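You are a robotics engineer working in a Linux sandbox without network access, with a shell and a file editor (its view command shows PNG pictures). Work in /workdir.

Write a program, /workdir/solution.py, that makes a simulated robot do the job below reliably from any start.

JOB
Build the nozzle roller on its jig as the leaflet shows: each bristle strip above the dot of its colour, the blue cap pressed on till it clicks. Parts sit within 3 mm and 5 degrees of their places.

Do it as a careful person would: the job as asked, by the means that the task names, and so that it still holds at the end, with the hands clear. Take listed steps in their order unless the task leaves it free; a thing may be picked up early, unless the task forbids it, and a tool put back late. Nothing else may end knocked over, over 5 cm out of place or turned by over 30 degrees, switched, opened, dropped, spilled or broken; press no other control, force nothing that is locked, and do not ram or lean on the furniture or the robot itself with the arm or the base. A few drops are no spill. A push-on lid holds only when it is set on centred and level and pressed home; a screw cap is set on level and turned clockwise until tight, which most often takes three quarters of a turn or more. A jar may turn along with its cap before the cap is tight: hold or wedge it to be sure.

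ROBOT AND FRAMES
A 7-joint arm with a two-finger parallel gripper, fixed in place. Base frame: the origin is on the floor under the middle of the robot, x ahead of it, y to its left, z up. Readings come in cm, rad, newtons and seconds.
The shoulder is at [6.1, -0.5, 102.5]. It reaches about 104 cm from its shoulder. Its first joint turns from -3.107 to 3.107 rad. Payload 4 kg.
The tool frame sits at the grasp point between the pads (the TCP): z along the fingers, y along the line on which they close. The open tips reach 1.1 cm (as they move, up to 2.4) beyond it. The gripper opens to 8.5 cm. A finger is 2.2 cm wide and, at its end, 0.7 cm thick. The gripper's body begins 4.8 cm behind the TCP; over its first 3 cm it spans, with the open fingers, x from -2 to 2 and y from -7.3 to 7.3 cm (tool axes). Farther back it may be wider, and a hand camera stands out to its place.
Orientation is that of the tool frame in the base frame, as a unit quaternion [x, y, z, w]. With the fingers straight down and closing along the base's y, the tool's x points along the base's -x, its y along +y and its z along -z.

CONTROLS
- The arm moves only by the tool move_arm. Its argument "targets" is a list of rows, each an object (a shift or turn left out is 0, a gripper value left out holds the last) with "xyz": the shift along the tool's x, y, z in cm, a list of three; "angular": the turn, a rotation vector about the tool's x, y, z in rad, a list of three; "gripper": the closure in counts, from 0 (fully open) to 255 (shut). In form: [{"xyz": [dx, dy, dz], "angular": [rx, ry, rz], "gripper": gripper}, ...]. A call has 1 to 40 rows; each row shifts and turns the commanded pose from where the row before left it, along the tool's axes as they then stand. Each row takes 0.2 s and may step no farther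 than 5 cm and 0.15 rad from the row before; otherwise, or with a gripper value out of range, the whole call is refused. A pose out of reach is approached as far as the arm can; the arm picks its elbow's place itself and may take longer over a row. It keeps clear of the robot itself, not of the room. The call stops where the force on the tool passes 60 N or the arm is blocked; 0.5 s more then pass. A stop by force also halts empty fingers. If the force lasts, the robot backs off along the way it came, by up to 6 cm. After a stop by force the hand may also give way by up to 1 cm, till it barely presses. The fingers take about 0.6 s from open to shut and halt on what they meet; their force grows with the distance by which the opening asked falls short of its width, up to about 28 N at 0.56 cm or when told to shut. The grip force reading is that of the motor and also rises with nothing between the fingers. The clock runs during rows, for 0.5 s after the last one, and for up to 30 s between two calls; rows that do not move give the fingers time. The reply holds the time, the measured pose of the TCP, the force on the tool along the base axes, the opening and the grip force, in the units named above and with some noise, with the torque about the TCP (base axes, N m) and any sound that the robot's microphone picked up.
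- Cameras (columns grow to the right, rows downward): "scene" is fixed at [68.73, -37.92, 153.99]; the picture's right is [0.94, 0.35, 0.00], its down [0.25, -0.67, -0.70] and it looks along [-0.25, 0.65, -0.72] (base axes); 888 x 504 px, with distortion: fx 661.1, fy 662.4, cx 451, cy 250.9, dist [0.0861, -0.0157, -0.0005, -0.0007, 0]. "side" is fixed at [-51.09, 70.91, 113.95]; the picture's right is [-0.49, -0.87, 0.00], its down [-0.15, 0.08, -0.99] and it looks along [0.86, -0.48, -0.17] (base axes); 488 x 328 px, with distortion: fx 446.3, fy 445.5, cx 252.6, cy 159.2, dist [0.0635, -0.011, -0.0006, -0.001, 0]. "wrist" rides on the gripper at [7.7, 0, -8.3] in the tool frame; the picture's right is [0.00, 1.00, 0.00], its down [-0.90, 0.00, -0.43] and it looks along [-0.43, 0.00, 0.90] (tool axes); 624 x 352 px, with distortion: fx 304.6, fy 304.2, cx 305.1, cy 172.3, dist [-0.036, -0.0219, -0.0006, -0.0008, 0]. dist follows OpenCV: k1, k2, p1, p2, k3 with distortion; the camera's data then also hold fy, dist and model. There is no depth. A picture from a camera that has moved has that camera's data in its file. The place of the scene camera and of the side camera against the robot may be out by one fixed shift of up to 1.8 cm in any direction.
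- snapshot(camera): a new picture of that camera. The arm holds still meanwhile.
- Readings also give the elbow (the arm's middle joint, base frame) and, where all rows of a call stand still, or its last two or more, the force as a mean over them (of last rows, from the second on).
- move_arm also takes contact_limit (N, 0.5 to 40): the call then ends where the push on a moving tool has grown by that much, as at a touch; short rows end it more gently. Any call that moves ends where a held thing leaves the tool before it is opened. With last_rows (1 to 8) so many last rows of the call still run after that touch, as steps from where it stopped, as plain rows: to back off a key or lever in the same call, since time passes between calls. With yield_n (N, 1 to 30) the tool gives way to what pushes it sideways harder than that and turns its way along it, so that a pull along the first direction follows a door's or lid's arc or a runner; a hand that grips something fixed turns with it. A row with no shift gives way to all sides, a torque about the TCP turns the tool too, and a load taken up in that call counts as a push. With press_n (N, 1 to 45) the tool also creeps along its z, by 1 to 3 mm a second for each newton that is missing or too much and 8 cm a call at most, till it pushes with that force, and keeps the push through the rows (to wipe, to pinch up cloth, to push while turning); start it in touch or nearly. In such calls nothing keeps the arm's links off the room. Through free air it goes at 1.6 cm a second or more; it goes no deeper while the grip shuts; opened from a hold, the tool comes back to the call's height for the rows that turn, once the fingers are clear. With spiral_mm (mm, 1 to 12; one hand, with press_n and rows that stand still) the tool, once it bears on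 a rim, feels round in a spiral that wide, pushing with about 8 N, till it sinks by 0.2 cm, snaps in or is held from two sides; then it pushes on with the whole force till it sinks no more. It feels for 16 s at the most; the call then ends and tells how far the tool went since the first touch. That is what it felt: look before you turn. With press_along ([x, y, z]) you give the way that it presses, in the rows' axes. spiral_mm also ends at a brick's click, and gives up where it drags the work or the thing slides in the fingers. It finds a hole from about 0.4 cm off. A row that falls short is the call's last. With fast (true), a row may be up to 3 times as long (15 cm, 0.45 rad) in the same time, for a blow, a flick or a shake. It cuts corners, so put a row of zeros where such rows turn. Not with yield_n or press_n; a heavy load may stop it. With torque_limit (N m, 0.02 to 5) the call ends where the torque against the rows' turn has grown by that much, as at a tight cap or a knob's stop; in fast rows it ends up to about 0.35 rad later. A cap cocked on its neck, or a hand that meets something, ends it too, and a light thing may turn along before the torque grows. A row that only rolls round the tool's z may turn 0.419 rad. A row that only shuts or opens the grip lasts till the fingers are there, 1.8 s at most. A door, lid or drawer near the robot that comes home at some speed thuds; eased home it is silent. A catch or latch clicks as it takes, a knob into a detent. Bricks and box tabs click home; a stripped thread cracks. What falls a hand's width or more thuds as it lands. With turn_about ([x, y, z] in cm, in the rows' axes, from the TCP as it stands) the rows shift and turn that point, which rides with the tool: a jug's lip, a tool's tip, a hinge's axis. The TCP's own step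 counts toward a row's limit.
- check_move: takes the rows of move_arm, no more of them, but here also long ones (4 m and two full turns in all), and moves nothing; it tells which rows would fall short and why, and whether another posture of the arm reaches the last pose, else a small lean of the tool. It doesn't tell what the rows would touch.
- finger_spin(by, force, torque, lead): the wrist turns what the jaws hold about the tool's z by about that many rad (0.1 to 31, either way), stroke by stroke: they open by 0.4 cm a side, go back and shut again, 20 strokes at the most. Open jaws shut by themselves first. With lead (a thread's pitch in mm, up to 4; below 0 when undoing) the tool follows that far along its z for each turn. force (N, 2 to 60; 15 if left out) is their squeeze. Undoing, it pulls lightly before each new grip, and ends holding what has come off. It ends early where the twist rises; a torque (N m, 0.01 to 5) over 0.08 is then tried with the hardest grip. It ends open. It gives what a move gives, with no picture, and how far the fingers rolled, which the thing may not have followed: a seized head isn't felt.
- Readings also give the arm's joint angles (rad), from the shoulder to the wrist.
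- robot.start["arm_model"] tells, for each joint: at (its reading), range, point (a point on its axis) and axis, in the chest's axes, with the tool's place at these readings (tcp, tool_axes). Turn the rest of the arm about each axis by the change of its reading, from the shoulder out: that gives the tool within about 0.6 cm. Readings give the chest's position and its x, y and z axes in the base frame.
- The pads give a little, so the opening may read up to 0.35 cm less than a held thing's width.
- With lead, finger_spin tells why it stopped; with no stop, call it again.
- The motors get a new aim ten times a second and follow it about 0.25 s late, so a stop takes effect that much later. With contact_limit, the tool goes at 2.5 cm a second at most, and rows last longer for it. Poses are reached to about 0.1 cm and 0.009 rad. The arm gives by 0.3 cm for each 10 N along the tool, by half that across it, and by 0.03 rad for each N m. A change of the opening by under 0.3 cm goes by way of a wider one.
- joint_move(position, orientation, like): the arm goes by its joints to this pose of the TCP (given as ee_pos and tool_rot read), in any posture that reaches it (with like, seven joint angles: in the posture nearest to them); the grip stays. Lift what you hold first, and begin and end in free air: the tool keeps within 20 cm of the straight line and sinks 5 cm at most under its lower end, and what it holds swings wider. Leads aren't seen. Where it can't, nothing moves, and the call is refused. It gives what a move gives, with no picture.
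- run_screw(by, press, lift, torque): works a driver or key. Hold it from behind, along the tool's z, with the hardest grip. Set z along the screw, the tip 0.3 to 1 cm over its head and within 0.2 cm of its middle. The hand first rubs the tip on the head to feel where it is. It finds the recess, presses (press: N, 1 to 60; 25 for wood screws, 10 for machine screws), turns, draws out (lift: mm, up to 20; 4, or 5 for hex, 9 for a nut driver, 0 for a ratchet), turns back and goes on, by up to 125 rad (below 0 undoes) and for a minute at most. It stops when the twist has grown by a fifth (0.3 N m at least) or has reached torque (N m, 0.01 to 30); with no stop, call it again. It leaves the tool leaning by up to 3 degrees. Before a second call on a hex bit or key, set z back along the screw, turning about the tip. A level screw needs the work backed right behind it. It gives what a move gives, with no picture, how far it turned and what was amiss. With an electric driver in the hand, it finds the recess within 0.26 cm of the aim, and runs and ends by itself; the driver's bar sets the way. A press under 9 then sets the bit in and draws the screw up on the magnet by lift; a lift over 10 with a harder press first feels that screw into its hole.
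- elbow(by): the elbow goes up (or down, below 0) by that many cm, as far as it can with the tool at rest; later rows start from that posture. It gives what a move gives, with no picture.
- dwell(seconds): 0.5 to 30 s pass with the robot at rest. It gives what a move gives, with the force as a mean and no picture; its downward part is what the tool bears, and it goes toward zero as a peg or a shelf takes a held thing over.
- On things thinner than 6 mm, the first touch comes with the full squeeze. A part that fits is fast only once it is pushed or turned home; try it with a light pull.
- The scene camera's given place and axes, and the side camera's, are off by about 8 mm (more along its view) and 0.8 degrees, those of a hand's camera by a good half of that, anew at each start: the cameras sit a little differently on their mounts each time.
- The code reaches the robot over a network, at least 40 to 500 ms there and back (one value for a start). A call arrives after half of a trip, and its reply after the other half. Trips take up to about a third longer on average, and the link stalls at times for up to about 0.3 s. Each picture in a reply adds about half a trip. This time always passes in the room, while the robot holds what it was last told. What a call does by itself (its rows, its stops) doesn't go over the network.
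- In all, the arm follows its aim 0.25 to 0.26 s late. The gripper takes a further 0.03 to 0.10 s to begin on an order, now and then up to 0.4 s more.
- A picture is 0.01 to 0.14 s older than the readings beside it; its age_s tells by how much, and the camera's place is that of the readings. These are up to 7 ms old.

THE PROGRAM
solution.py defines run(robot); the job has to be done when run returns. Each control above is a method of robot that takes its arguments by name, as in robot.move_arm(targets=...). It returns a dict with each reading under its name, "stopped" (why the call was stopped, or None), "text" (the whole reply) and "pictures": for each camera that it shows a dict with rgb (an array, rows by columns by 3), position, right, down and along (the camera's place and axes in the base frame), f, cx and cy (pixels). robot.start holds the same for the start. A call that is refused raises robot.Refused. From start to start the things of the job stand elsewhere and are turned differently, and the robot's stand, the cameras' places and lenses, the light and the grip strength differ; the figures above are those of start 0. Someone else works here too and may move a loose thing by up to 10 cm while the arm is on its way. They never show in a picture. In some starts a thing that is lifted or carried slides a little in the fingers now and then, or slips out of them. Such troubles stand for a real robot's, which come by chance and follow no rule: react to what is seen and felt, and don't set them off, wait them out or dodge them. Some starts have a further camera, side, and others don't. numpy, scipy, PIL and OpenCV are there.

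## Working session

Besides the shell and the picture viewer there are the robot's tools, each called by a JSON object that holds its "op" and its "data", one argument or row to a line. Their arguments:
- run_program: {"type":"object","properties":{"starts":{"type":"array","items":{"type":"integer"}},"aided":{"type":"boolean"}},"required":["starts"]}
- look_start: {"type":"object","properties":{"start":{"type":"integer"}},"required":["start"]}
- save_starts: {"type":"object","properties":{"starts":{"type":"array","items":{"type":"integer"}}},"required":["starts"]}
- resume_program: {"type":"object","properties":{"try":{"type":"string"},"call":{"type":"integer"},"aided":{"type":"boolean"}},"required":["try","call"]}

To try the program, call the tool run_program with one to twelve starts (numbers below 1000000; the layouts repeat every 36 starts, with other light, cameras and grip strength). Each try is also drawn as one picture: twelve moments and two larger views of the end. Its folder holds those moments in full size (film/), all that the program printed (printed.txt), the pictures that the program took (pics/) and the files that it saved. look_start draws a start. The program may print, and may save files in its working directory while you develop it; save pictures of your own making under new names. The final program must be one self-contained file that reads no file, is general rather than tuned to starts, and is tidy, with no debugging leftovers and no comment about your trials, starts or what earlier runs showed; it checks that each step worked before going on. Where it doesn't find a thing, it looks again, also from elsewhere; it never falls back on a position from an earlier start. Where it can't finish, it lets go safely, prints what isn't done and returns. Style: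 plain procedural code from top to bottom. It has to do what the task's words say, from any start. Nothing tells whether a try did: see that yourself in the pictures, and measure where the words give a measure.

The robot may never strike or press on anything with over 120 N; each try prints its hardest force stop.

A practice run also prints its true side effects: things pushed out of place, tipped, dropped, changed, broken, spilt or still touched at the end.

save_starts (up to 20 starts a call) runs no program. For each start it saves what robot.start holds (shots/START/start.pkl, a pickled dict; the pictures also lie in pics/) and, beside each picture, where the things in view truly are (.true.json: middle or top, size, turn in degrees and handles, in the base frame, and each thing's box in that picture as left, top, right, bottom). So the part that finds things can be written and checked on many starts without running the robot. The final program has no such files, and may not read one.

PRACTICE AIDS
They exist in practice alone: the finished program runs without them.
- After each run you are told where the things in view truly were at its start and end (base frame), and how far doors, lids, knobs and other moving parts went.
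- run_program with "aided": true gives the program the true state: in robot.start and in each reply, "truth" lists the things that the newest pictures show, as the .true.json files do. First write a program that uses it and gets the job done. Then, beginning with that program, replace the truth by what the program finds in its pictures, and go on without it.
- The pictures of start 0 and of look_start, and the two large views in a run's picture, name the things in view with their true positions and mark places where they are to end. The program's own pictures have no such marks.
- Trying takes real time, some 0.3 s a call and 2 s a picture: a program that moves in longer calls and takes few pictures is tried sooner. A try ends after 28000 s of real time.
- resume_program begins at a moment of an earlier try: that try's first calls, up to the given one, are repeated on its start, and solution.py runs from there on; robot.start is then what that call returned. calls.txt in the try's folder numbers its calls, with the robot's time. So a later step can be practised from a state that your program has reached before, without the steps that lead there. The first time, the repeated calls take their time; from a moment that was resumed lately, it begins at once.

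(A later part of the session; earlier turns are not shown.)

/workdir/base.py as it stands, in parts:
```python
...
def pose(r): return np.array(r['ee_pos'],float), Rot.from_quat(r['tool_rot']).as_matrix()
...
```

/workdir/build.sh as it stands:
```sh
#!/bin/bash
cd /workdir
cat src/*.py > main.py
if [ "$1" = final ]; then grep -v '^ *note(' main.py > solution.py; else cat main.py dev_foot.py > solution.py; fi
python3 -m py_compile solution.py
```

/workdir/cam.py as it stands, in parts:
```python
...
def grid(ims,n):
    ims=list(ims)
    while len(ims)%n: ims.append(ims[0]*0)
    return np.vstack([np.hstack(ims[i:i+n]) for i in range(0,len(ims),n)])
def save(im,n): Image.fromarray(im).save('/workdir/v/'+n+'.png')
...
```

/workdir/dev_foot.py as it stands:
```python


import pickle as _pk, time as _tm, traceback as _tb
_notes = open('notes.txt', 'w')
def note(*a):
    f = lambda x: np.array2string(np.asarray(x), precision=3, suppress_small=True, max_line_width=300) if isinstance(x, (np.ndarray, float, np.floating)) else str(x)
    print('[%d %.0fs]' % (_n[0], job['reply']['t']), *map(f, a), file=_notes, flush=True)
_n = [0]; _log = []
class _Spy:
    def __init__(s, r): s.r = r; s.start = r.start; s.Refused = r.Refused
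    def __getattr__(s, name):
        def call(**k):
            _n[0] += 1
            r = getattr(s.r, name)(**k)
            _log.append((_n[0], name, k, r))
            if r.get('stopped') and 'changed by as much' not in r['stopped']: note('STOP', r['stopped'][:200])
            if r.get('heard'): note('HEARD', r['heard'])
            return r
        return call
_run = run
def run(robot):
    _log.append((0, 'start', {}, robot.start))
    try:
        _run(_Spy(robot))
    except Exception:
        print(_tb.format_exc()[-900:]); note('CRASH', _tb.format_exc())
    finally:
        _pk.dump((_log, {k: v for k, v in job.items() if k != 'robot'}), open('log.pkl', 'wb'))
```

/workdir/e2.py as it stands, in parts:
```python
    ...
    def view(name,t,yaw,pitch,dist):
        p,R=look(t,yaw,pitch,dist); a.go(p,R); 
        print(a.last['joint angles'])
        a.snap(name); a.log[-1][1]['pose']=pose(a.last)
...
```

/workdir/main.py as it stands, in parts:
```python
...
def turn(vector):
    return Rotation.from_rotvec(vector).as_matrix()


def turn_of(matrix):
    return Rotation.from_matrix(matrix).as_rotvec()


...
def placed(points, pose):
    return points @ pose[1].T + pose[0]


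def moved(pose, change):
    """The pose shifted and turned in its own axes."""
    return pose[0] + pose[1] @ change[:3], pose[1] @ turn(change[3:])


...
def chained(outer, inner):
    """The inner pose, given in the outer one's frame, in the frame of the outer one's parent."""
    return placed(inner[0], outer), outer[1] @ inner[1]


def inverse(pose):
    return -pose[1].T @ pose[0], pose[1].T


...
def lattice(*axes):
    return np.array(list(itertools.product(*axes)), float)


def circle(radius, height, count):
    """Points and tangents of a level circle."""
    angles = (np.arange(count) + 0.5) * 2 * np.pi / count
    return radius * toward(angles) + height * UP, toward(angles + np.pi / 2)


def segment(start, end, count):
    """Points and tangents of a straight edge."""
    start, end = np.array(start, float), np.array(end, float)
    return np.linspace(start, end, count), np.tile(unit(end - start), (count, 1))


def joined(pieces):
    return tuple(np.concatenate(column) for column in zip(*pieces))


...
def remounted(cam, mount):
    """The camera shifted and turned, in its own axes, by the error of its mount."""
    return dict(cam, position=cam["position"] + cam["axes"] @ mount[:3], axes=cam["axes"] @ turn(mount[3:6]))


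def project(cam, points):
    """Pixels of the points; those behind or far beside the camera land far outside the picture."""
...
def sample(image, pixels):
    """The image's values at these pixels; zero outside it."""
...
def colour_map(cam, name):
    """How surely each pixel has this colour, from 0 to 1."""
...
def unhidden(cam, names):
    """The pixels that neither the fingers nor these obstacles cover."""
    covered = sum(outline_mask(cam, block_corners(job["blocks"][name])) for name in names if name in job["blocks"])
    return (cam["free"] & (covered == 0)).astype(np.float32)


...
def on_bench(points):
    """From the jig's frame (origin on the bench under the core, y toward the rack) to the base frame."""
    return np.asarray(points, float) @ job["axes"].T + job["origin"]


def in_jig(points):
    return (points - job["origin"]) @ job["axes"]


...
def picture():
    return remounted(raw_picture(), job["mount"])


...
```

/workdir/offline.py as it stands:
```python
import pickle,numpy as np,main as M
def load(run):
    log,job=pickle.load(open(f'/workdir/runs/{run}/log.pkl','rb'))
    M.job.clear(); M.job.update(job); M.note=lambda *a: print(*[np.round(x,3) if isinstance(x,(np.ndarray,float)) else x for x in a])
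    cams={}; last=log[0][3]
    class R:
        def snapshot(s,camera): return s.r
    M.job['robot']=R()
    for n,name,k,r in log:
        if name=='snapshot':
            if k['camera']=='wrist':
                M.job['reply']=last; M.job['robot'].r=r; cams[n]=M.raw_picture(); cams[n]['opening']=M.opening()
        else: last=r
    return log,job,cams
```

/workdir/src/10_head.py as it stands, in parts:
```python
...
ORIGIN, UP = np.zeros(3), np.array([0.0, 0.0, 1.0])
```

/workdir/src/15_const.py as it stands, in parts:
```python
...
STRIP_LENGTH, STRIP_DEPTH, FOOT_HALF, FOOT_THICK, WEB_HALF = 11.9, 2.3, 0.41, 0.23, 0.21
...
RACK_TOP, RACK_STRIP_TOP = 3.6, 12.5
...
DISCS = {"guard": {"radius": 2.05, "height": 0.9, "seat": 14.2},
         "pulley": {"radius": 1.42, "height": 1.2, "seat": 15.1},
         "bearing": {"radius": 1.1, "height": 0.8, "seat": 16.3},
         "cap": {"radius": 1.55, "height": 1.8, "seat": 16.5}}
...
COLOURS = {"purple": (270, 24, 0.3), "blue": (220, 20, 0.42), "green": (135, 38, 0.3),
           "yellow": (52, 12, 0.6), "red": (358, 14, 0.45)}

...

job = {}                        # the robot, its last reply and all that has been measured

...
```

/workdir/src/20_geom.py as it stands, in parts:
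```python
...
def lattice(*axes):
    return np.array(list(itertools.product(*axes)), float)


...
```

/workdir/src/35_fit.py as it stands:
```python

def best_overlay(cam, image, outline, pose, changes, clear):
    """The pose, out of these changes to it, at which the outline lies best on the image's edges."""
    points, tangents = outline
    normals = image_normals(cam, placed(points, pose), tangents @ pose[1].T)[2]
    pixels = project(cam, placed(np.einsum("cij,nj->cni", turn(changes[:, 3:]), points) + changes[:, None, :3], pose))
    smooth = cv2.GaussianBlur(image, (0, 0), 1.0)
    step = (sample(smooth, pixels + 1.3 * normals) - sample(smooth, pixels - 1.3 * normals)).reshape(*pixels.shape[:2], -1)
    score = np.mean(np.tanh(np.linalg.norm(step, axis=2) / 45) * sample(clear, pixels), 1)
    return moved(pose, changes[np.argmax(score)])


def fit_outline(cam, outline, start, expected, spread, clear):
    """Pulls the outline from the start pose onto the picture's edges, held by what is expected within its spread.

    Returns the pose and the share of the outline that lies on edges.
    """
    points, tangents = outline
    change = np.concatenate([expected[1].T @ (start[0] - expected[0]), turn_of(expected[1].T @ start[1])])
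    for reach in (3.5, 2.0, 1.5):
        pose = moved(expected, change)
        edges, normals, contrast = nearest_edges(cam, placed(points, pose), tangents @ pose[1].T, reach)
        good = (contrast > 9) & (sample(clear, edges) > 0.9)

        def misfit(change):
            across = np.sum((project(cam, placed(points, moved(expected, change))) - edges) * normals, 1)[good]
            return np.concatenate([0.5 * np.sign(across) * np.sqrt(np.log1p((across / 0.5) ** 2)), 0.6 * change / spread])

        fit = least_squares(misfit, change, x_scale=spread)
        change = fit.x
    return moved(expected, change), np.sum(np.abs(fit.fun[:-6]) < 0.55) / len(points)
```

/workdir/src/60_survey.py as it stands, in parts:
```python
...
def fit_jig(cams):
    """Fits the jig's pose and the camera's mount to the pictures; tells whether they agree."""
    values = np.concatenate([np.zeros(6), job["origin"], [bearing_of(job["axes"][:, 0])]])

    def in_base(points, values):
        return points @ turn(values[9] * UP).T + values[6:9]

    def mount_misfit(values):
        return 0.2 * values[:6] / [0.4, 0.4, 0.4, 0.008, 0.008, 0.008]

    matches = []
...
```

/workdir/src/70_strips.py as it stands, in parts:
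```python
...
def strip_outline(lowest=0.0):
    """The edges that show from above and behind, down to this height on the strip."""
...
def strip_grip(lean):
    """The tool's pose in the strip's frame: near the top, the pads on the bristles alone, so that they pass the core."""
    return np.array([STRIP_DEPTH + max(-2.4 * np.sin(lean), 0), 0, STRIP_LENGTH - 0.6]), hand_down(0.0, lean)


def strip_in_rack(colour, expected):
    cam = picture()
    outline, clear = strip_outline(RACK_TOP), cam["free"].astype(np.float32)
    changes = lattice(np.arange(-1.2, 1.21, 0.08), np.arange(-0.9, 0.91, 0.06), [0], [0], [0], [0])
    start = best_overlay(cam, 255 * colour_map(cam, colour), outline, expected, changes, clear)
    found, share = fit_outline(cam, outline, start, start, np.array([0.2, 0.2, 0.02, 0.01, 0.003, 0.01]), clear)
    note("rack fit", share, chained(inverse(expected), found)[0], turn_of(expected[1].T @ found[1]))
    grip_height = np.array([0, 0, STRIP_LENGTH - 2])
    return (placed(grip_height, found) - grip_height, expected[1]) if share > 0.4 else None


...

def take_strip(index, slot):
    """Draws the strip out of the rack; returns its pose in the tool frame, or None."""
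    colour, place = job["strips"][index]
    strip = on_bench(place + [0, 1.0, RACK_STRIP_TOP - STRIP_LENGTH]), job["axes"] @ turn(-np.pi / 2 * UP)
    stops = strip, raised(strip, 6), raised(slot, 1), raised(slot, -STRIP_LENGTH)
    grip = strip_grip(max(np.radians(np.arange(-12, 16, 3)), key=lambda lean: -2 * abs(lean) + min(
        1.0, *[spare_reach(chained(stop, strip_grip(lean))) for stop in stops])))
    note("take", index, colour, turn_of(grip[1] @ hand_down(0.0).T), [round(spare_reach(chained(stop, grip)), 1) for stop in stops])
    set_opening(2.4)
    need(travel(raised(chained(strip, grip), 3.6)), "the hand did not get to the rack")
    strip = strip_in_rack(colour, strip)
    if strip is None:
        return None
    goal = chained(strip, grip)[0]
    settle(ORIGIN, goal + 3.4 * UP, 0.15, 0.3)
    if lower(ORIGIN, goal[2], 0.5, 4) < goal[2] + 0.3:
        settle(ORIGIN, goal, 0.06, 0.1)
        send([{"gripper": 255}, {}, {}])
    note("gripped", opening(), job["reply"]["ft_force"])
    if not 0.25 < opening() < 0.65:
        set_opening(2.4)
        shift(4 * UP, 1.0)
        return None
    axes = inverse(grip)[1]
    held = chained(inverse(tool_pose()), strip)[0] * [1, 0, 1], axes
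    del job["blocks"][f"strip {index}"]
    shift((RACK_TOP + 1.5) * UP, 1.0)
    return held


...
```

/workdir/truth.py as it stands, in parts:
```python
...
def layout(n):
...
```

```bash
cd /workdir; python3 - <<'E'
p='/workdir/src/35_fit.py'; s=open(p).read()
a=s.index('def best_overlay'); b=s.index('def fit_outline')
s=s[:a]+'''def overlays(cam, points, pose, changes):
    """The pixels of the points for each of these changes to their pose."""
    return project(cam, placed(np.einsum("cij,nj->cni", turn(changes[:, 3:]), points) + changes[:, None, :3], pose))


'''+s[b:]
s=s.replace('''def fit_outline(cam, outline, start, expected, spread, clear):
    """Pulls the outline from the start pose onto the picture's edges, held by what is expected within its spread.
''','''def fit_outline(cam, outline, start, spread, clear):
    """Pulls the outline from the start pose onto the picture's edges; spread tells how free each way is.
''').replace('''np.concatenate([expected[1].T @ (start[0] - expected[0]), turn_of(expected[1].T @ start[1])])''','np.zeros(6)').replace('moved(expected,','moved(start,')
open(p,'w').write(s)
p='/workdir/src/70_strips.py'; s=open(p).read()
a=s.index('def strip_in_rack'); b=s.index('def take_strip')
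s=s[:a]+'''def match_strip(cam, colour, lowest, expected, changes, spread):
    """Finds the strip by its colour among the changes to the expected pose, then by its edges; None if it is not there."""
    top = STRIP_LENGTH
    on, off = [], []
    for side in (-1, 1):
        on += [segment((0, side * 0.25, lowest + 0.5), (0, side * 0.25, top - 0.5), 8),
               segment((-0.3, side * 0.32, top), (0.2, side * 0.32, top), 8)]
        off += [segment((0, side * 0.6, lowest + 0.5), (0, side * 0.6, top - 0.5), 8),
                segment((0.26, side * 0.36, top), (0.76, side * 0.36, top), 8)]
    if lowest == 0:
        on.append(segment((0, 0, 0.1), (0, 0, 3), 12))
        off.append(segment((0, 0, -3), (0, 0, -0.1), 12))
    strength = colour_map(cam, colour) * np.ptp(cam["rgb"], axis=2)
    on, off = (sample(strength, overlays(cam, joined(pieces)[0], expected, changes)).mean(1) for pieces in (on, off))
    best = np.argmax(on - off)
    found, share = fit_outline(cam, strip_outline(lowest), moved(expected, changes[best]), np.array(spread), cam["rgb"][..., 0] * 0 + 1)
    note("strip fit", lowest, on[best], off[best], share, chained(inverse(expected), found)[0], turn_of(expected[1].T @ found[1]))
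    return found if share > 0.4 and on[best] > 2 * off[best] + 5 else None


def strip_in_rack(colour, expected):
    changes = lattice(np.arange(-1.2, 1.21, 0.06), np.arange(-0.9, 0.91, 0.06), [0], [0], [0], [0])
    found = match_strip(picture(), colour, RACK_TOP, expected, changes, [0.2, 0.2, 0.02, 0.01, 0.003, 0.01])
    near_top = (STRIP_LENGTH - 2) * UP
    return found and (placed(near_top, found) - near_top, expected[1])


def strip_in_hand(colour, held):
    """The strip's pose in the tool frame as the camera sees it, or None."""
    cam = picture()
    changes = np.array([[low, 0, 0, 0, (high - low) / STRIP_LENGTH, 0] for low, high in
                        lattice(np.arange(-3, 3.01, 0.08), np.arange(-0.9, 0.91, 0.05))])
    found = match_strip(cam, colour, 0, chained(cam["pose"], held), changes, [0.3, 0.15, 0.03, 0.015, 0.03, 0.004])
    return found and chained(inverse(cam["pose"]), found)


'''+s[b:]
open(p,'w').write(s)
E
./build.sh; cat > u10.py <<'E'
from offline import *
import cam as C,cv2,sys,re
np.set_printoptions(linewidth=200,precision=3,suppress=True)
rng=np.random.default_rng(0)
for rn in sys.argv[1:]:
    log,job,cams=load(rn)
    for line in open(f'runs/{rn}/notes.txt'):
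        m=re.match(r'\[(\d+) \d+s\] take (\d) (\w+) \[\s*(\S+)\s+(\S+)',line)
        if m: colour=m[3]; lean=-float(m[5]); idx=int(m[2])
        m=re.match(r'\[(\d+) \d+s\] (hand|rack) fit',line)
        if not m: continue
        cam=M.remounted(cams[int(m[1])],job['mount']); M.picture=lambda: cam
        if m[2]=='hand':
            true=M.inverse(M.strip_grip(lean))
            M.strip_in_hand(colour,true)
        else:
            M.strip_in_rack(colour,(M.on_bench(np.array([[-12,3,-7,-2][idx],14.65,0.6])),job['axes']@M.turn(-np.pi/2*M.UP)))
E
python3 u10.py 011_start3 011_start17 011_start24 011_start31 | sort -s -k3,3
```

```text
strip fit 0 66.69741 6.2043214 0.821 [ 0.065  0.036 -0.003] [-0.005 -0.007 -0.001]
strip fit 0 67.1647 5.266132 0.786 [ 0.012  0.061 -0.001] [-0.004 -0.008 -0.   ]
strip fit 0 100.16194 0.7037596 0.768 [-0.05  -0.016  0.009] [ 0.    -0.006 -0.   ]
strip fit 0 105.245476 2.9801316 0.768 [-0.098 -0.04   0.008] [-0.002 -0.007 -0.   ]
strip fit 0 74.0399 1.9423728 0.804 [ 0.043  0.039 -0.005] [ 0.001 -0.018 -0.   ]
strip fit 0 66.22792 2.227401 0.768 [-0.011 -0.032 -0.005] [ 0.002 -0.025  0.   ]
strip fit 0 46.96172 1.2515327 0.786 [-0.184  0.033 -0.009] [-0.002 -0.02  -0.   ]
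strip fit 0 53.41045 1.3635876 0.804 [-0.195  0.004 -0.01 ] [-0.002 -0.019 -0.   ]
strip fit 0 48.78905 1.6578182 0.804 [-0.192  0.04  -0.009] [-0.003 -0.019 -0.   ]
strip fit 0 48.161694 1.468037 0.821 [-0.149  0.05  -0.004] [-0.001 -0.002  0.   ]
strip fit 0 48.40964 1.8117679 0.75 [-0.148  0.032 -0.011] [-0.001 -0.022 -0.   ]
strip fit 0 45.278316 2.022963 0.821 [-0.128  0.065 -0.007] [-0.001 -0.001  0.   ]
strip fit 0 80.639046 5.2747526 0.786 [-0.051 -0.076 -0.006] [-0.003 -0.005 -0.001]
strip fit 0 80.56226 2.6677415 0.839 [ 0.038  0.071 -0.011] [ 0.002 -0.027 -0.001]
strip fit 0 85.10803 2.057309 0.732 [-0.043 -0.048 -0.005] [-0.002 -0.    -0.001]
strip fit 0 78.16751 1.6869195 0.857 [ 0.077  0.04  -0.007] [-0.003 -0.007  0.   ]
strip fit 0 55.55559 1.4768243 0.839 [-0.014 -0.025  0.002] [-0.001 -0.001 -0.   ]
strip fit 0 35.13107 0.52375674 0.821 [-0.026  0.011  0.001] [-0.005 -0.007  0.   ]
strip fit 3.6 80.74255 0.0 0.76 [-0.048 -0.089 -0.001] [-0.009 -0.     0.003]
strip fit 3.6 32.55487 0.0 0.78 [0.255 0.044 0.   ] [ 0.003  0.    -0.004]
strip fit 3.6 27.760887 0.0 0.7 [ 0.204 -0.016 -0.001] [-0.001 -0.    -0.002]
strip fit 3.6 28.842216 0.12927996 0.9 [-0.002  0.044 -0.   ] [ 0.003  0.    -0.001]
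strip fit 3.6 31.723892 0.046098784 0.82 [ 0.017 -0.004 -0.002] [-0.001 -0.     0.001]
strip fit 3.6 77.20084 0.11598868 0.88 [ 0.021 -0.061  0.001] [-0.002  0.    -0.003]
strip fit 3.6 90.671814 0.20593297 0.92 [ 0.027 -0.037  0.001] [-0.001  0.    -0.004]
strip fit 3.6 87.98156 0.12327862 0.78 [-0.018 -0.044  0.001] [-0.008  0.     0.003]
strip fit 3.6 80.62431 0.021792924 0.78 [-0.02  -0.004  0.001] [-0.006  0.     0.   ]
strip fit 3.6 33.78363 0.052300967 0.94 [ 0.015  0.004 -0.001] [-0.004 -0.    -0.001]
strip fit 3.6 33.723476 0.040019993 0.96 [ 0.055  0.014 -0.001] [-0.003  0.    -0.   ]
```

```bash
cd /workdir; cat > u11.py <<'E'
from offline import *
import cam as C,cv2,sys,re
ims=[];ims2=[]
for rn,ns,col,lean in (('011_start17',(57,87,104),None,0),('011_start24',(60,),None,.157),('011_start31',(31,110),None,0),('011_start3',(40,),None,-.052)):
    log,job,cams=load(rn)
    for n in ns:
        cam=M.remounted(cams[n],job['mount']); P=M.chained(cam['pose'],M.inverse(M.strip_grip(lean)))
        c=M.project(cam,M.placed(np.array([0.3,0,11.9]),P)).round().astype(int)
        sl=np.s_[c[1]-25:c[1]+35,c[0]-20:c[0]+20]
        st=np.maximum(*[M.colour_map(cam,k) for k in('yellow','green')])*np.ptp(cam['rgb'],axis=2)
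        a=cv2.resize(np.clip(cam['rgb'][sl]*1.3,0,255).astype(np.uint8),None,fx=5,fy=5,interpolation=cv2.INTER_CUBIC)
        b=cv2.resize(np.clip(st[sl]*2,0,255).astype(np.uint8),None,fx=5,fy=5,interpolation=cv2.INTER_CUBIC)[...,None].repeat(3,2)
        for q in M.project(cam,M.placed(M.strip_outline()[0],P)):
            for im in(a,b): cv2.circle(im,(int((q[0]-c[0]+20.5)*5),int((q[1]-c[1]+25.5)*5)),1,(255,0,0),-1)
        ims.append(a); ims2.append(b)
C.save(C.grid(ims+ims2,len(ims)),'a')
E
python3 u11.py
```

```text
(no output)
```

View /workdir/v/a.png

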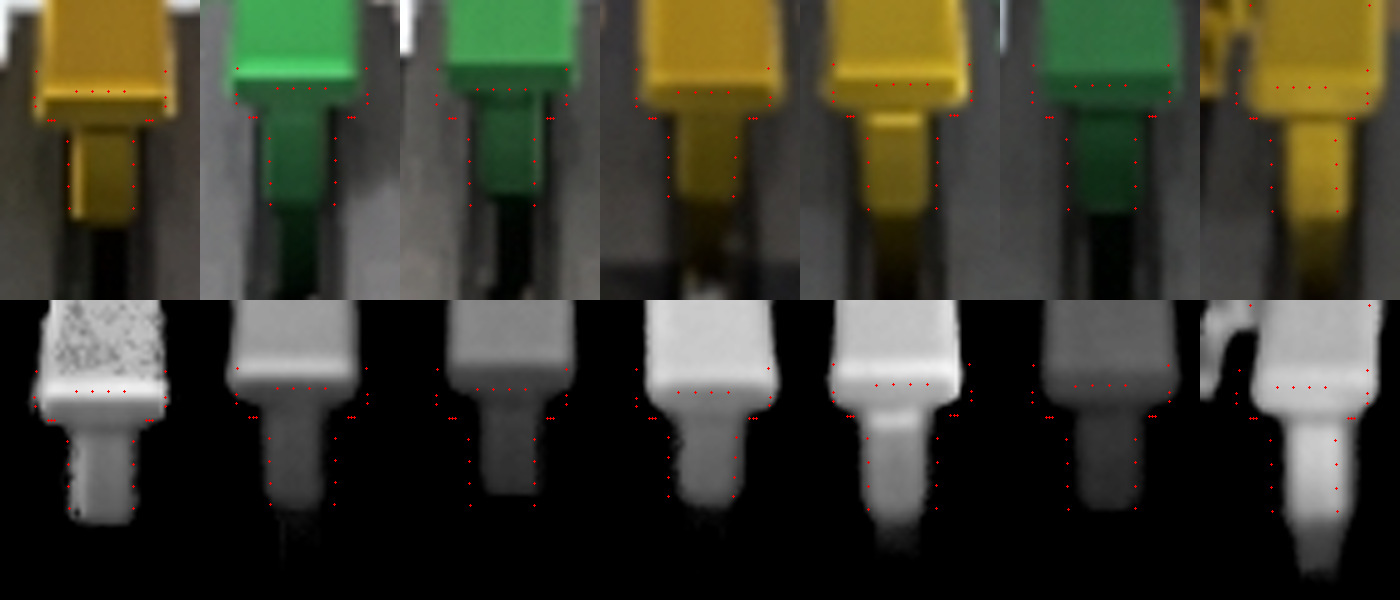

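```bash
cd /workdir; python3 - <<'E'
p='/workdir/src/70_strips.py'; s=open(p).read()
s=s.replace('strength = colour_map(cam, colour) * np.ptp(cam["rgb"], axis=2)','strength = colour_map(cam, colour) * np.sqrt(np.ptp(cam["rgb"], axis=2))').replace('2 * off[best] + 5','2 * off[best] + 1')
open(p,'w').write(s)
E
./build.sh; python3 u10.py 011_start3 011_start17 011_start24 011_start31 | sort -s -k3,3 | cut -c10-; cat > u12.py <<'E'
from offline import *
import cv2,sys,glob
np.set_printoptions(linewidth=200,precision=2,suppress=True)
for rn in ['010_start0','010_start9','010_start21','011_start3','011_start17','011_start24','011_start31']:
    log,job,cams=load(rn)
    cs=[M.remounted(c,job['mount']) for n,c in cams.items() if n<=22]
    out=[]
    sg=1 if np.sin(np.arctan2(job['axes'][1,0],job['axes'][0,0]))>-2 else 1
    for pts in (M.lattice([-12,3],[13,13.5,14],[8,10,12]),M.lattice([-10,-4.5,0.5],[11.5,13.5,15.5],[3.6]),M.lattice([0],[-3.7,3.7],[1.2])):
        v=np.vstack([M.sample(c['rgb'],M.project(c,M.on_bench(pts))) for c in cs]); h=cv2.cvtColor(v[None],cv2.COLOR_RGB2HSV)[0]
        h=h[(h[:,0]>15)&(h[:,0]<75)&(h[:,1]>0.25)]
        out+=[np.percentile(h[:,0],[10,50,90]).round(),np.percentile(h[:,1],[10,50,90])]
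    print(rn,job['balance'],*out)
E
python3 u12.py
```

```text
 0 7.442892 0.88633436 0.821 [ 0.065  0.037 -0.003] [-0.005 -0.007 -0.001]
 0 7.359717 0.8176046 0.786 [ 0.012  0.061 -0.   ] [-0.004 -0.008 -0.   ]
 0 9.930262 0.09395333 0.768 [-0.05  -0.016  0.009] [ 0.    -0.006 -0.   ]
 0 9.9689245 0.052657854 0.768 [-0.101 -0.04   0.01 ] [-0.002 -0.007 -0.   ]
 0 8.078433 0.09974301 0.875 [ 0.042  0.035 -0.001] [ 0.001  0.001 -0.   ]
 0 7.9258122 0.15414928 0.839 [-0.011 -0.032 -0.001] [ 0.003 -0.006 -0.001]
 0 6.648 0.1515943 0.804 [-0.186  0.03  -0.003] [-0.002 -0.001  0.   ]
 0 7.1841855 0.1625966 0.839 [-0.197  0.002 -0.005] [-0.002  0.     0.   ]
 0 6.6462893 0.22091965 0.839 [-0.193  0.036 -0.005] [-0.003  0.    -0.   ]
 0 6.620996 0.12941319 0.839 [-0.149  0.05  -0.002] [-0.001 -0.002  0.   ]
 0 6.7294025 0.10678106 0.821 [-0.151  0.031 -0.004] [-0.001 -0.003  0.   ]
 0 6.0255833 0.14021279 0.821 [-0.129  0.065 -0.005] [-0.001 -0.001  0.   ]
 0 8.19536 0.070697136 0.786 [-0.055 -0.091  0.002] [-0.004 -0.004 -0.001]
 0 8.64585 0.22053601 0.893 [ 0.036  0.08  -0.008] [ 0.003 -0.008 -0.   ]
 0 9.089124 0.28062233 0.732 [-0.043 -0.048 -0.005] [-0.002 -0.    -0.001]
 0 8.324487 0.14059973 0.857 [ 0.076  0.04  -0.007] [-0.003 -0.007  0.   ]
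 0 7.2399716 0.013676936 0.821 [-0.015 -0.025  0.002] [-0.001 -0.001 -0.   ]
 0 5.8147545 0.11462397 0.821 [-0.026  0.011  0.001] [-0.005 -0.007  0.   ]
 3.6 8.413477 0.0 0.76 [-0.048 -0.089 -0.001] [-0.009 -0.     0.003]
 3.6 3.06578 0.0 0.78 [0.255 0.044 0.   ] [ 0.003  0.    -0.004]
 3.6 2.4691691 0.0 0.7 [ 0.204 -0.016 -0.001] [-0.001 -0.    -0.002]
 3.6 5.22044 0.023656689 0.9 [-0.002  0.044 -0.   ] [ 0.003  0.    -0.001]
 3.6 5.596797 0.008333013 0.82 [ 0.017 -0.004 -0.002] [-0.001 -0.     0.001]
 3.6 8.253881 0.014832826 0.88 [ 0.021 -0.061  0.001] [-0.002  0.    -0.003]
 3.6 9.17815 0.022746395 0.92 [ 0.027 -0.037  0.001] [-0.001  0.    -0.004]
 3.6 8.872238 0.0054921256 0.76 [-0.011 -0.04   0.001] [-0.007  0.     0.003]
 3.6 8.244607 0.0024787134 0.78 [-0.02  -0.004  0.001] [-0.006  0.     0.   ]
 3.6 5.7361345 0.009987914 0.94 [ 0.015  0.004 -0.001] [-0.004 -0.    -0.001]
 3.6 5.7167373 0.008089099 0.96 [ 0.055  0.014 -0.001] [-0.003  0.    -0.   ]
010_start0 [1.01 1.   0.99] [43. 45. 47.] [0.71 0.79 0.87] [29. 30. 33.] [0.43 0.47 0.5 ] [47. 47. 50.] [0.75 0.79 0.82]
010_start9 [1.03 1.   0.97] [42. 45. 50.] [0.7  0.8  0.88] [32. 34. 35.] [0.4  0.47 0.52] [45. 47. 49.] [0.75 0.8  0.84]
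010_start21 [1.02 0.99 0.99] [45. 47. 48.] [0.72 0.81 0.89] [30. 32. 35.] [0.42 0.46 0.5 ] [37. 49. 50.] [0.45 0.79 0.83]
011_start3 [0.97 1.   1.04] [45. 47. 50.] [0.71 0.79 0.86] [30. 32. 35.] [0.4  0.45 0.5 ] [48. 49. 52.] [0.65 0.79 0.83]
011_start17 [1.03 1.   0.97] [43. 45. 48.] [0.73 0.81 0.89] [30. 31. 34.] [0.44 0.5  0.54] [47. 48. 53.] [0.66 0.78 0.83]
011_start24 [1. 1. 1.] [45. 47. 49.] [0.72 0.8  0.88] [30. 32. 36.] [0.41 0.46 0.5 ] [48. 49. 51.] [0.72 0.78 0.81]
011_start31 [0.98 0.98 1.04] [45. 47. 49.] [0.7  0.8  0.86] [32. 33. 37.] [0.4  0.45 0.49] [49. 49. 50.] [0.73 0.77 0.81]
```

```bash
cd /workdir; sed -i 's/"yellow": (52, 12, 0.6)/"yellow": (49, 12, 0.61)/' src/15_const.py; ./build.sh; cat > u13.py <<'E'
from offline import *
import cv2,sys,glob,truth,cam as C
rows=[]
for rn in ['010_start0','010_start9','010_start21','011_start3','011_start17','011_start24','011_start31']:
    log,job,cams=load(rn); s=int(rn.split('start')[1]); o,R,parts,L=truth.layout(s)
    row=[]
    for name in('bearing','pulley','guard','cap'):
      for n in ((4,20,22) if name in('bearing','pulley') else (20,22)):
        c=M.remounted(cams[n],job['mount'])
        t=np.arange(-3.2,3.2,0.05); g=M.lattice(t,t,[0])@R.T+parts[name]+[0,0,M.DISCS[name]['height']/2]
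        row.append(np.clip(M.sample(c['rgb'],M.project(c,g)),0,255).astype(np.uint8).reshape(len(t),len(t),3))
    rows.append(np.hstack(row))
C.save(np.vstack(rows),'a')
E
python3 u13.py
```

```text
(no output)
```

View /workdir/v/a.png

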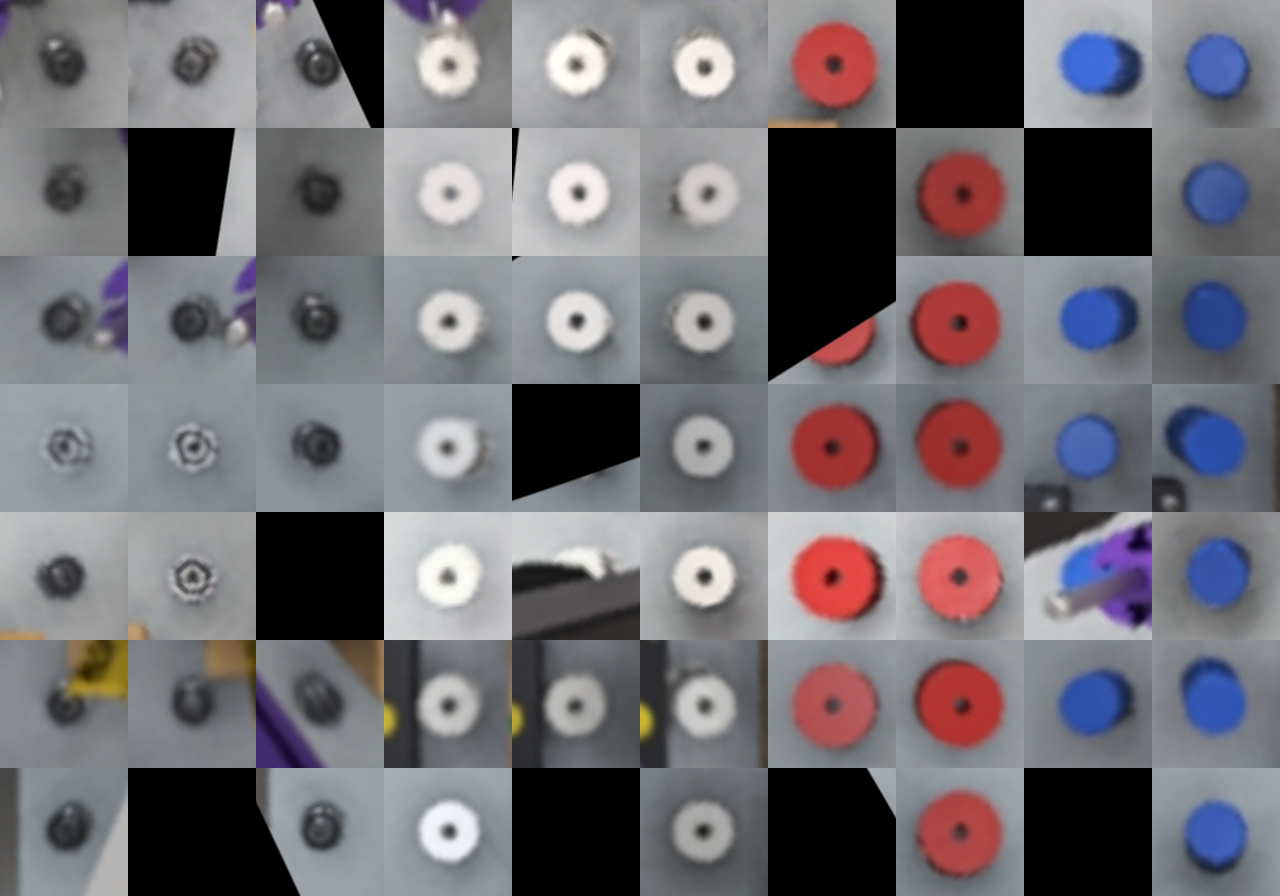

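```bash
cd /workdir; cat > src/80_discs.py <<'E'


# ---------------------------------------------------------------- the round parts
# A round part's frame lies in the middle of its underside, z up.

def ring_score(cam, name, cells):
    """For each cell of the bench plan: how well this part shows there (0 to 1), and whether the cell is in view."""
    radius, height = DISCS[name]["radius"], DISCS[name]["height"]
    top, foot = (project(cam, on_bench(cells + level * UP)) for level in (height, 0))

    def ring(plan, radius):
        return np.array([np.roll(plan, tuple(offset), (0, 1))
                         for offset in np.round(circle(radius / PLAN_STEP, 0, 16)[0][:, :2]).astype(int)])

    light = np.log(cam["rgb"].mean(2) + 5)
    grey = np.clip((45 - np.ptp(cam["rgb"], axis=2)) / 15, 0, 1)
    likeness = {"guard": colour_map(cam, "red"), "cap": colour_map(cam, "blue"), "pulley": light / 0.14, "bearing": -light / 0.4}[name]
    upper, lower = sample(likeness, top), sample(likeness, foot)
    inner = ring(upper, 0.7 * radius)
    contrast = np.clip(inner - np.minimum(ring(upper, radius + 0.35), ring(lower, radius + 0.35)), 0, 1)
    if name in ("pulley", "bearing"):
        contrast *= ring(sample(grey, top), 0.7 * radius) * ring(sample(grey, foot), radius + 0.35)
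    score = np.sort(contrast, 0)[2:11].mean(0)
    if name == "pulley":
        score *= np.clip((inner.mean(0) - upper) / 1.8, 0, 1)
    clear = unhidden(cam, [other for other in job["blocks"] if other not in (*DISCS, "wall", "plate", "tray")])
    return score, ring(sample(clear, top), radius).mean(0) > 0.85


def disc_places(cams, name):
    """(score, place in the jig's frame) of the spots where this part may lie, the likeliest first."""
    steps = np.arange(-34, 34, PLAN_STEP)
    cells = lattice(steps, steps, [0]).reshape(len(steps), -1, 3)
    scores, views = np.array([ring_score(cam, name, cells) for cam in cams]).swapaxes(0, 1)
    score = cv2.GaussianBlur(np.sum(scores * views, 0) / np.maximum(views.sum(0), 1), (0, 0), 0.8)
    found = []
    while score.max() > 0.2 and len(found) < 4:
        close = np.linalg.norm(cells - cells.reshape(-1, 3)[np.argmax(score)], axis=2) < 2
        weights = close * np.maximum(score - 0.85 * score.max(), 0)
        found.append((score.max(), np.tensordot(weights, cells, 2) / weights.sum()))
        score[close] = 0
    return found
E
python3 - <<'E'
p='/workdir/src/15_const.py'; s=open(p).read()
s=s.replace("job = {} ","PLAN_STEP = 0.15                # grid of the bench plan on which the round parts are sought\n\njob = {} ")
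open(p,'w').write(s)
p='/workdir/src/20_geom.py'; s=open(p).read()
s=s.replace("    return np.array(list(itertools.product(*axes)), float)",'    return np.stack(np.meshgrid(*axes, indexing="ij"), -1).reshape(-1, len(axes)).astype(float)')
open(p,'w').write(s)
E
./build.sh; cat > u14.py <<'E'
from offline import *
import cv2,sys,glob,truth,cam as C,time
for rn in ['010_start0','010_start9','010_start21','011_start3','011_start17','011_start24','011_start31']:
    log,job,cams=load(rn); s=int(rn.split('start')[1]); o,R,parts,L=truth.layout(s)
    for ns in ((20,22),(4,)):
      out=[];t=time.time()
      for name in M.DISCS:
        f=M.disc_places([M.remounted(cams[n],job['mount']) for n in ns],name)
        tr=M.in_jig(parts[name])[:2]
        out.append(name[0]+' '+' '.join('%.2f'%sc+('(ok %.2f)'%np.linalg.norm(p[:2]-tr) if np.linalg.norm(p[:2]-tr)<1 else '(X %d,%d)'%tuple(p[:2])) for sc,p in f))
      print(rn,' | '.join(out),'%.1fs'%(time.time()-t))
E
python3 u14.py
```

```text
010_start0 g 1.00(ok 0.10) 0.33(X 4,25) 0.29(X -17,24) 0.28(X 4,32) | p 0.99(ok 0.07) 0.21(X 1,3) | b 0.97(ok 0.11) 0.69(X -24,16) 0.61(X -14,-32) 0.47(X 4,4) | c 1.00(ok 0.08) 2.9s
010_start0 g 1.00(ok 0.13) 0.42(X -18,24) 0.34(X -4,25) 0.34(X -9,24) | p 0.99(ok 0.06) 0.27(X 3,-24) 0.25(X 3,-29) 0.21(X 3,-26) | b 1.00(ok 0.07) 0.48(X -4,4) 0.45(X 4,-4) 0.45(X 4,4) | c 0.99(ok 0.11) 1.1s
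010_start9 g 1.00(ok 0.14) 0.44(X -9,24) 0.40(X -4,24) 0.39(X -18,25) | p 1.00(ok 0.16) 0.25(X -15,-24) 0.21(X -22,-22) | b 1.00(ok 0.05) 0.76(X -19,-22) 0.64(X -17,-25) 0.58(X -17,-27) | c 1.00(ok 0.06) 1.8s
010_start9 g 1.00(ok 0.19) 0.41(X -18,25) 0.37(X 4,25) 0.37(X -4,25) | p 0.99(ok 0.09) 0.26(X 3,-4) | b 0.99(ok 0.10) 0.65(X 0,-33) 0.61(X 4,4) 0.56(X 4,-3) | c 1.00(ok 0.12) 1.0s
010_start21 g 1.00(ok 0.17) 0.37(X -18,25) 0.37(X -9,24) 0.36(X 4,25) | p 1.00(ok 0.06) 0.22(X -24,16) | b 0.99(ok 0.14) 0.58(X -24,18) 0.48(X -4,-4) 0.48(X 4,-4) | c 1.00(ok 0.02) 1.9s
010_start21 g 1.00(ok 0.13) 0.35(X 4,25) 0.30(X -4,24) 0.27(X 4,32) | p 1.00(ok 0.05) 0.29(X -28,-25) 0.23(X -31,-27) 0.22(X -17,-25) | b 1.00(ok 0.12) 0.85(X -29,-24) 0.75(X -13,-32) 0.59(X -31,-27) | c 1.00(ok 0.10) 1.1s
011_start3 g 1.00(ok 0.05) 0.38(X -18,25) 0.35(X 4,25) 0.35(X -9,24) | p 1.00(ok 0.07) 0.36(X 4,-3) 0.27(X -3,-31) 0.27(X -6,-26) | b 0.60(X -24,18) 0.60(ok 0.09) 0.50(X -4,-4) 0.46(X 4,-4) | c 1.00(ok 0.07) 2.1s
011_start3 g 1.00(ok 0.05) 0.33(X 4,25) 0.32(X 4,32) 0.23(X -4,24) | p 1.00(ok 0.09) 0.44(X -31,-22) 0.40(X -17,-31) 0.31(X -19,-31) | b 0.89(X -20,-21) 0.85(X -31,-20) 0.81(X -17,-21) 0.80(X 1,-21) | c 1.00(ok 0.04) 1.1s
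011_start17 g 1.00(ok 0.06) 0.34(X -17,24) 0.32(X 4,25) 0.26(X 4,32) | p 1.00(ok 0.02) 0.24(X -23,16) 0.21(X -28,-20) | b 0.60(ok 0.06) 0.52(X -3,5) 0.51(X -24,13) 0.48(X 4,4) | c 1.00(ok 0.08) 2.5s
011_start17 g 0.61(ok 0.23) 0.42(X -18,25) 0.36(X -4,25) 0.35(X -9,25) | p 1.00(ok 0.05) 0.22(X -5,-3) 0.21(X -24,11) | b 1.00(ok 0.11) 0.86(X -1,-32) 0.50(X -4,4) 0.48(X -24,9) | c 1.00(ok 0.11) 1.3s
011_start24 g 0.98(ok 0.10) 0.40(X -18,25) 0.38(X -9,24) 0.34(X -4,25) | p 1.00(ok 0.11) 0.51(X 4,-3) 0.28(X 1,6) 0.28(X -7,-26) | b 0.98(ok 0.10) 0.51(X -4,-4) 0.48(X -4,4) 0.47(X 4,-4) | c 1.00(ok 0.03) 2.4s
011_start24 g 1.00(ok 0.13) 0.33(X 4,25) 0.24(X -2,24) | p 1.00(ok 0.08) 0.34(X -2,6) 0.34(X -28,-21) 0.30(X -4,-21) | b 0.90(X -21,-21) 0.85(X -3,-21) 0.83(X -29,-20) 0.80(X 0,-21) | c 1.00(ok 0.11) 1.2s
011_start31 g 1.00(ok 0.04) 0.53(X -4,24) 0.44(X -9,25) 0.40(X 3,25) | p 1.00(ok 0.06) 0.36(X -2,-28) 0.27(X 8,-23) 0.25(X -9,-29) | b 0.99(ok 0.17) 0.77(X -15,-27) 0.61(X -5,-25) 0.49(X -3,-26) | c 1.00(ok 0.03) 2.0s
011_start31 g 0.39(X -18,25) 0.36(X -9,25) 0.27(X -18,32) 0.26(X -9,32) | p 1.00(ok 0.04) 0.33(X 7,-26) 0.26(X 7,-31) 0.25(X 7,-24) | b 1.00(ok 0.17) 0.44(X -4,4) 0.44(X 6,-22) 0.41(X 4,-4) | c  1.3s
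```

```bash
cd /workdir; python3 - <<'E'
p='/workdir/src/80_discs.py'; s=open(p).read()
s=s.replace('''"pulley": light / 0.14, "bearing": -light / 0.4}[name]''','''"pulley": light / 0.14,
                "bearing": -cv2.erode(light, cv2.getStructuringElement(cv2.MORPH_CROSS, (3, 3))) / 0.45}[name]''').replace("[2:11]","[1:6]").replace("radius + 0.35","radius + 0.45")
open(p,'w').write(s)
E
./build.sh; python3 u14.py
```

```text
010_start0 g 1.00(ok 0.10) | p 0.99(ok 0.07) | b 0.97(ok 0.23) 0.41(X -24,16) 0.34(X -29,-19) 0.31(X 2,1) | c 1.00(ok 0.08) 2.5s
010_start0 g 1.00(ok 0.15) | p 0.99(ok 0.07) | b 1.00(ok 0.09) | c 0.98(ok 0.11) 1.2s
010_start9 g 1.00(ok 0.17) | p 0.99(ok 0.16) | b 1.00(ok 0.03) 0.47(X -19,-22) 0.41(X -17,-25) 0.35(X -3,-5) | c 1.00(ok 0.06) 2.0s
010_start9 g 0.99(ok 0.20) | p 0.99(ok 0.10) | b 1.00(ok 0.05) 0.24(X 0,-33) 0.22(X 1,-22) 0.21(X 4,4) | c 1.00(ok 0.13) 1.0s
010_start21 g 1.00(ok 0.16) | p 1.00(ok 0.06) | b 1.00(ok 0.15) 0.35(X 2,1) 0.34(X 0,-5) 0.32(X 2,-24) | c 1.00(ok 0.02) 2.5s
010_start21 g 1.00(ok 0.11) | p 1.00(ok 0.04) | b 1.00(ok 0.19) 0.66(X -29,-24) 0.50(X -31,-26) 0.39(X -13,-31) | c 1.00(ok 0.09) 1.4s
011_start3 g 1.00(ok 0.04) | p 1.00(ok 0.07) | b 0.63(ok 0.07) 0.45(X -24,18) 0.32(X 26,29) 0.31(X 2,1) | c 1.00(ok 0.08) 1.8s
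011_start3 g 1.00(ok 0.05) | p 1.00(ok 0.09) 0.31(X -17,-31) | b 0.74(X -32,-20) 0.60(X 1,-21) 0.57(X -21,-22) 0.56(ok 0.22) | c 1.00(ok 0.04) 1.4s
011_start17 g 1.00(ok 0.07) | p 1.00(ok 0.03) | b 0.81(ok 0.10) 0.40(X -29,-18) 0.36(X -3,5) 0.33(X 0,5) | c 1.00(ok 0.08) 1.9s
011_start17 g 0.44(ok 0.29) | p 0.99(ok 0.06) | b 1.00(ok 0.09) 0.71(X -1,-32) | c 1.00(ok 0.12) 0.9s
011_start24 g 0.95(ok 0.10) | p 1.00(ok 0.11) | b 0.93(ok 0.17) 0.28(X -1,-24) 0.22(X 25,29) 0.21(X 1,-30) | c 1.00(ok 0.03) 1.8s
011_start24 g 1.00(ok 0.11) | p 1.00(ok 0.09) | b 0.68(X -29,-20) 0.64(X -21,-21) 0.57(X -32,-24) 0.54(X 3,-21) | c 1.00(ok 0.11) 0.9s
011_start31 g 1.00(ok 0.03) 0.27(X -4,24) | p 1.00(ok 0.06) | b 1.00(ok 0.15) 0.46(X -4,-26) 0.40(X -15,-27) 0.39(X -7,-25) | c 1.00(ok 0.04) 2.3s
011_start31 g  | p 1.00(ok 0.04) | b 1.00(ok 0.15) 0.22(X 6,-22) | c  1.0s
```

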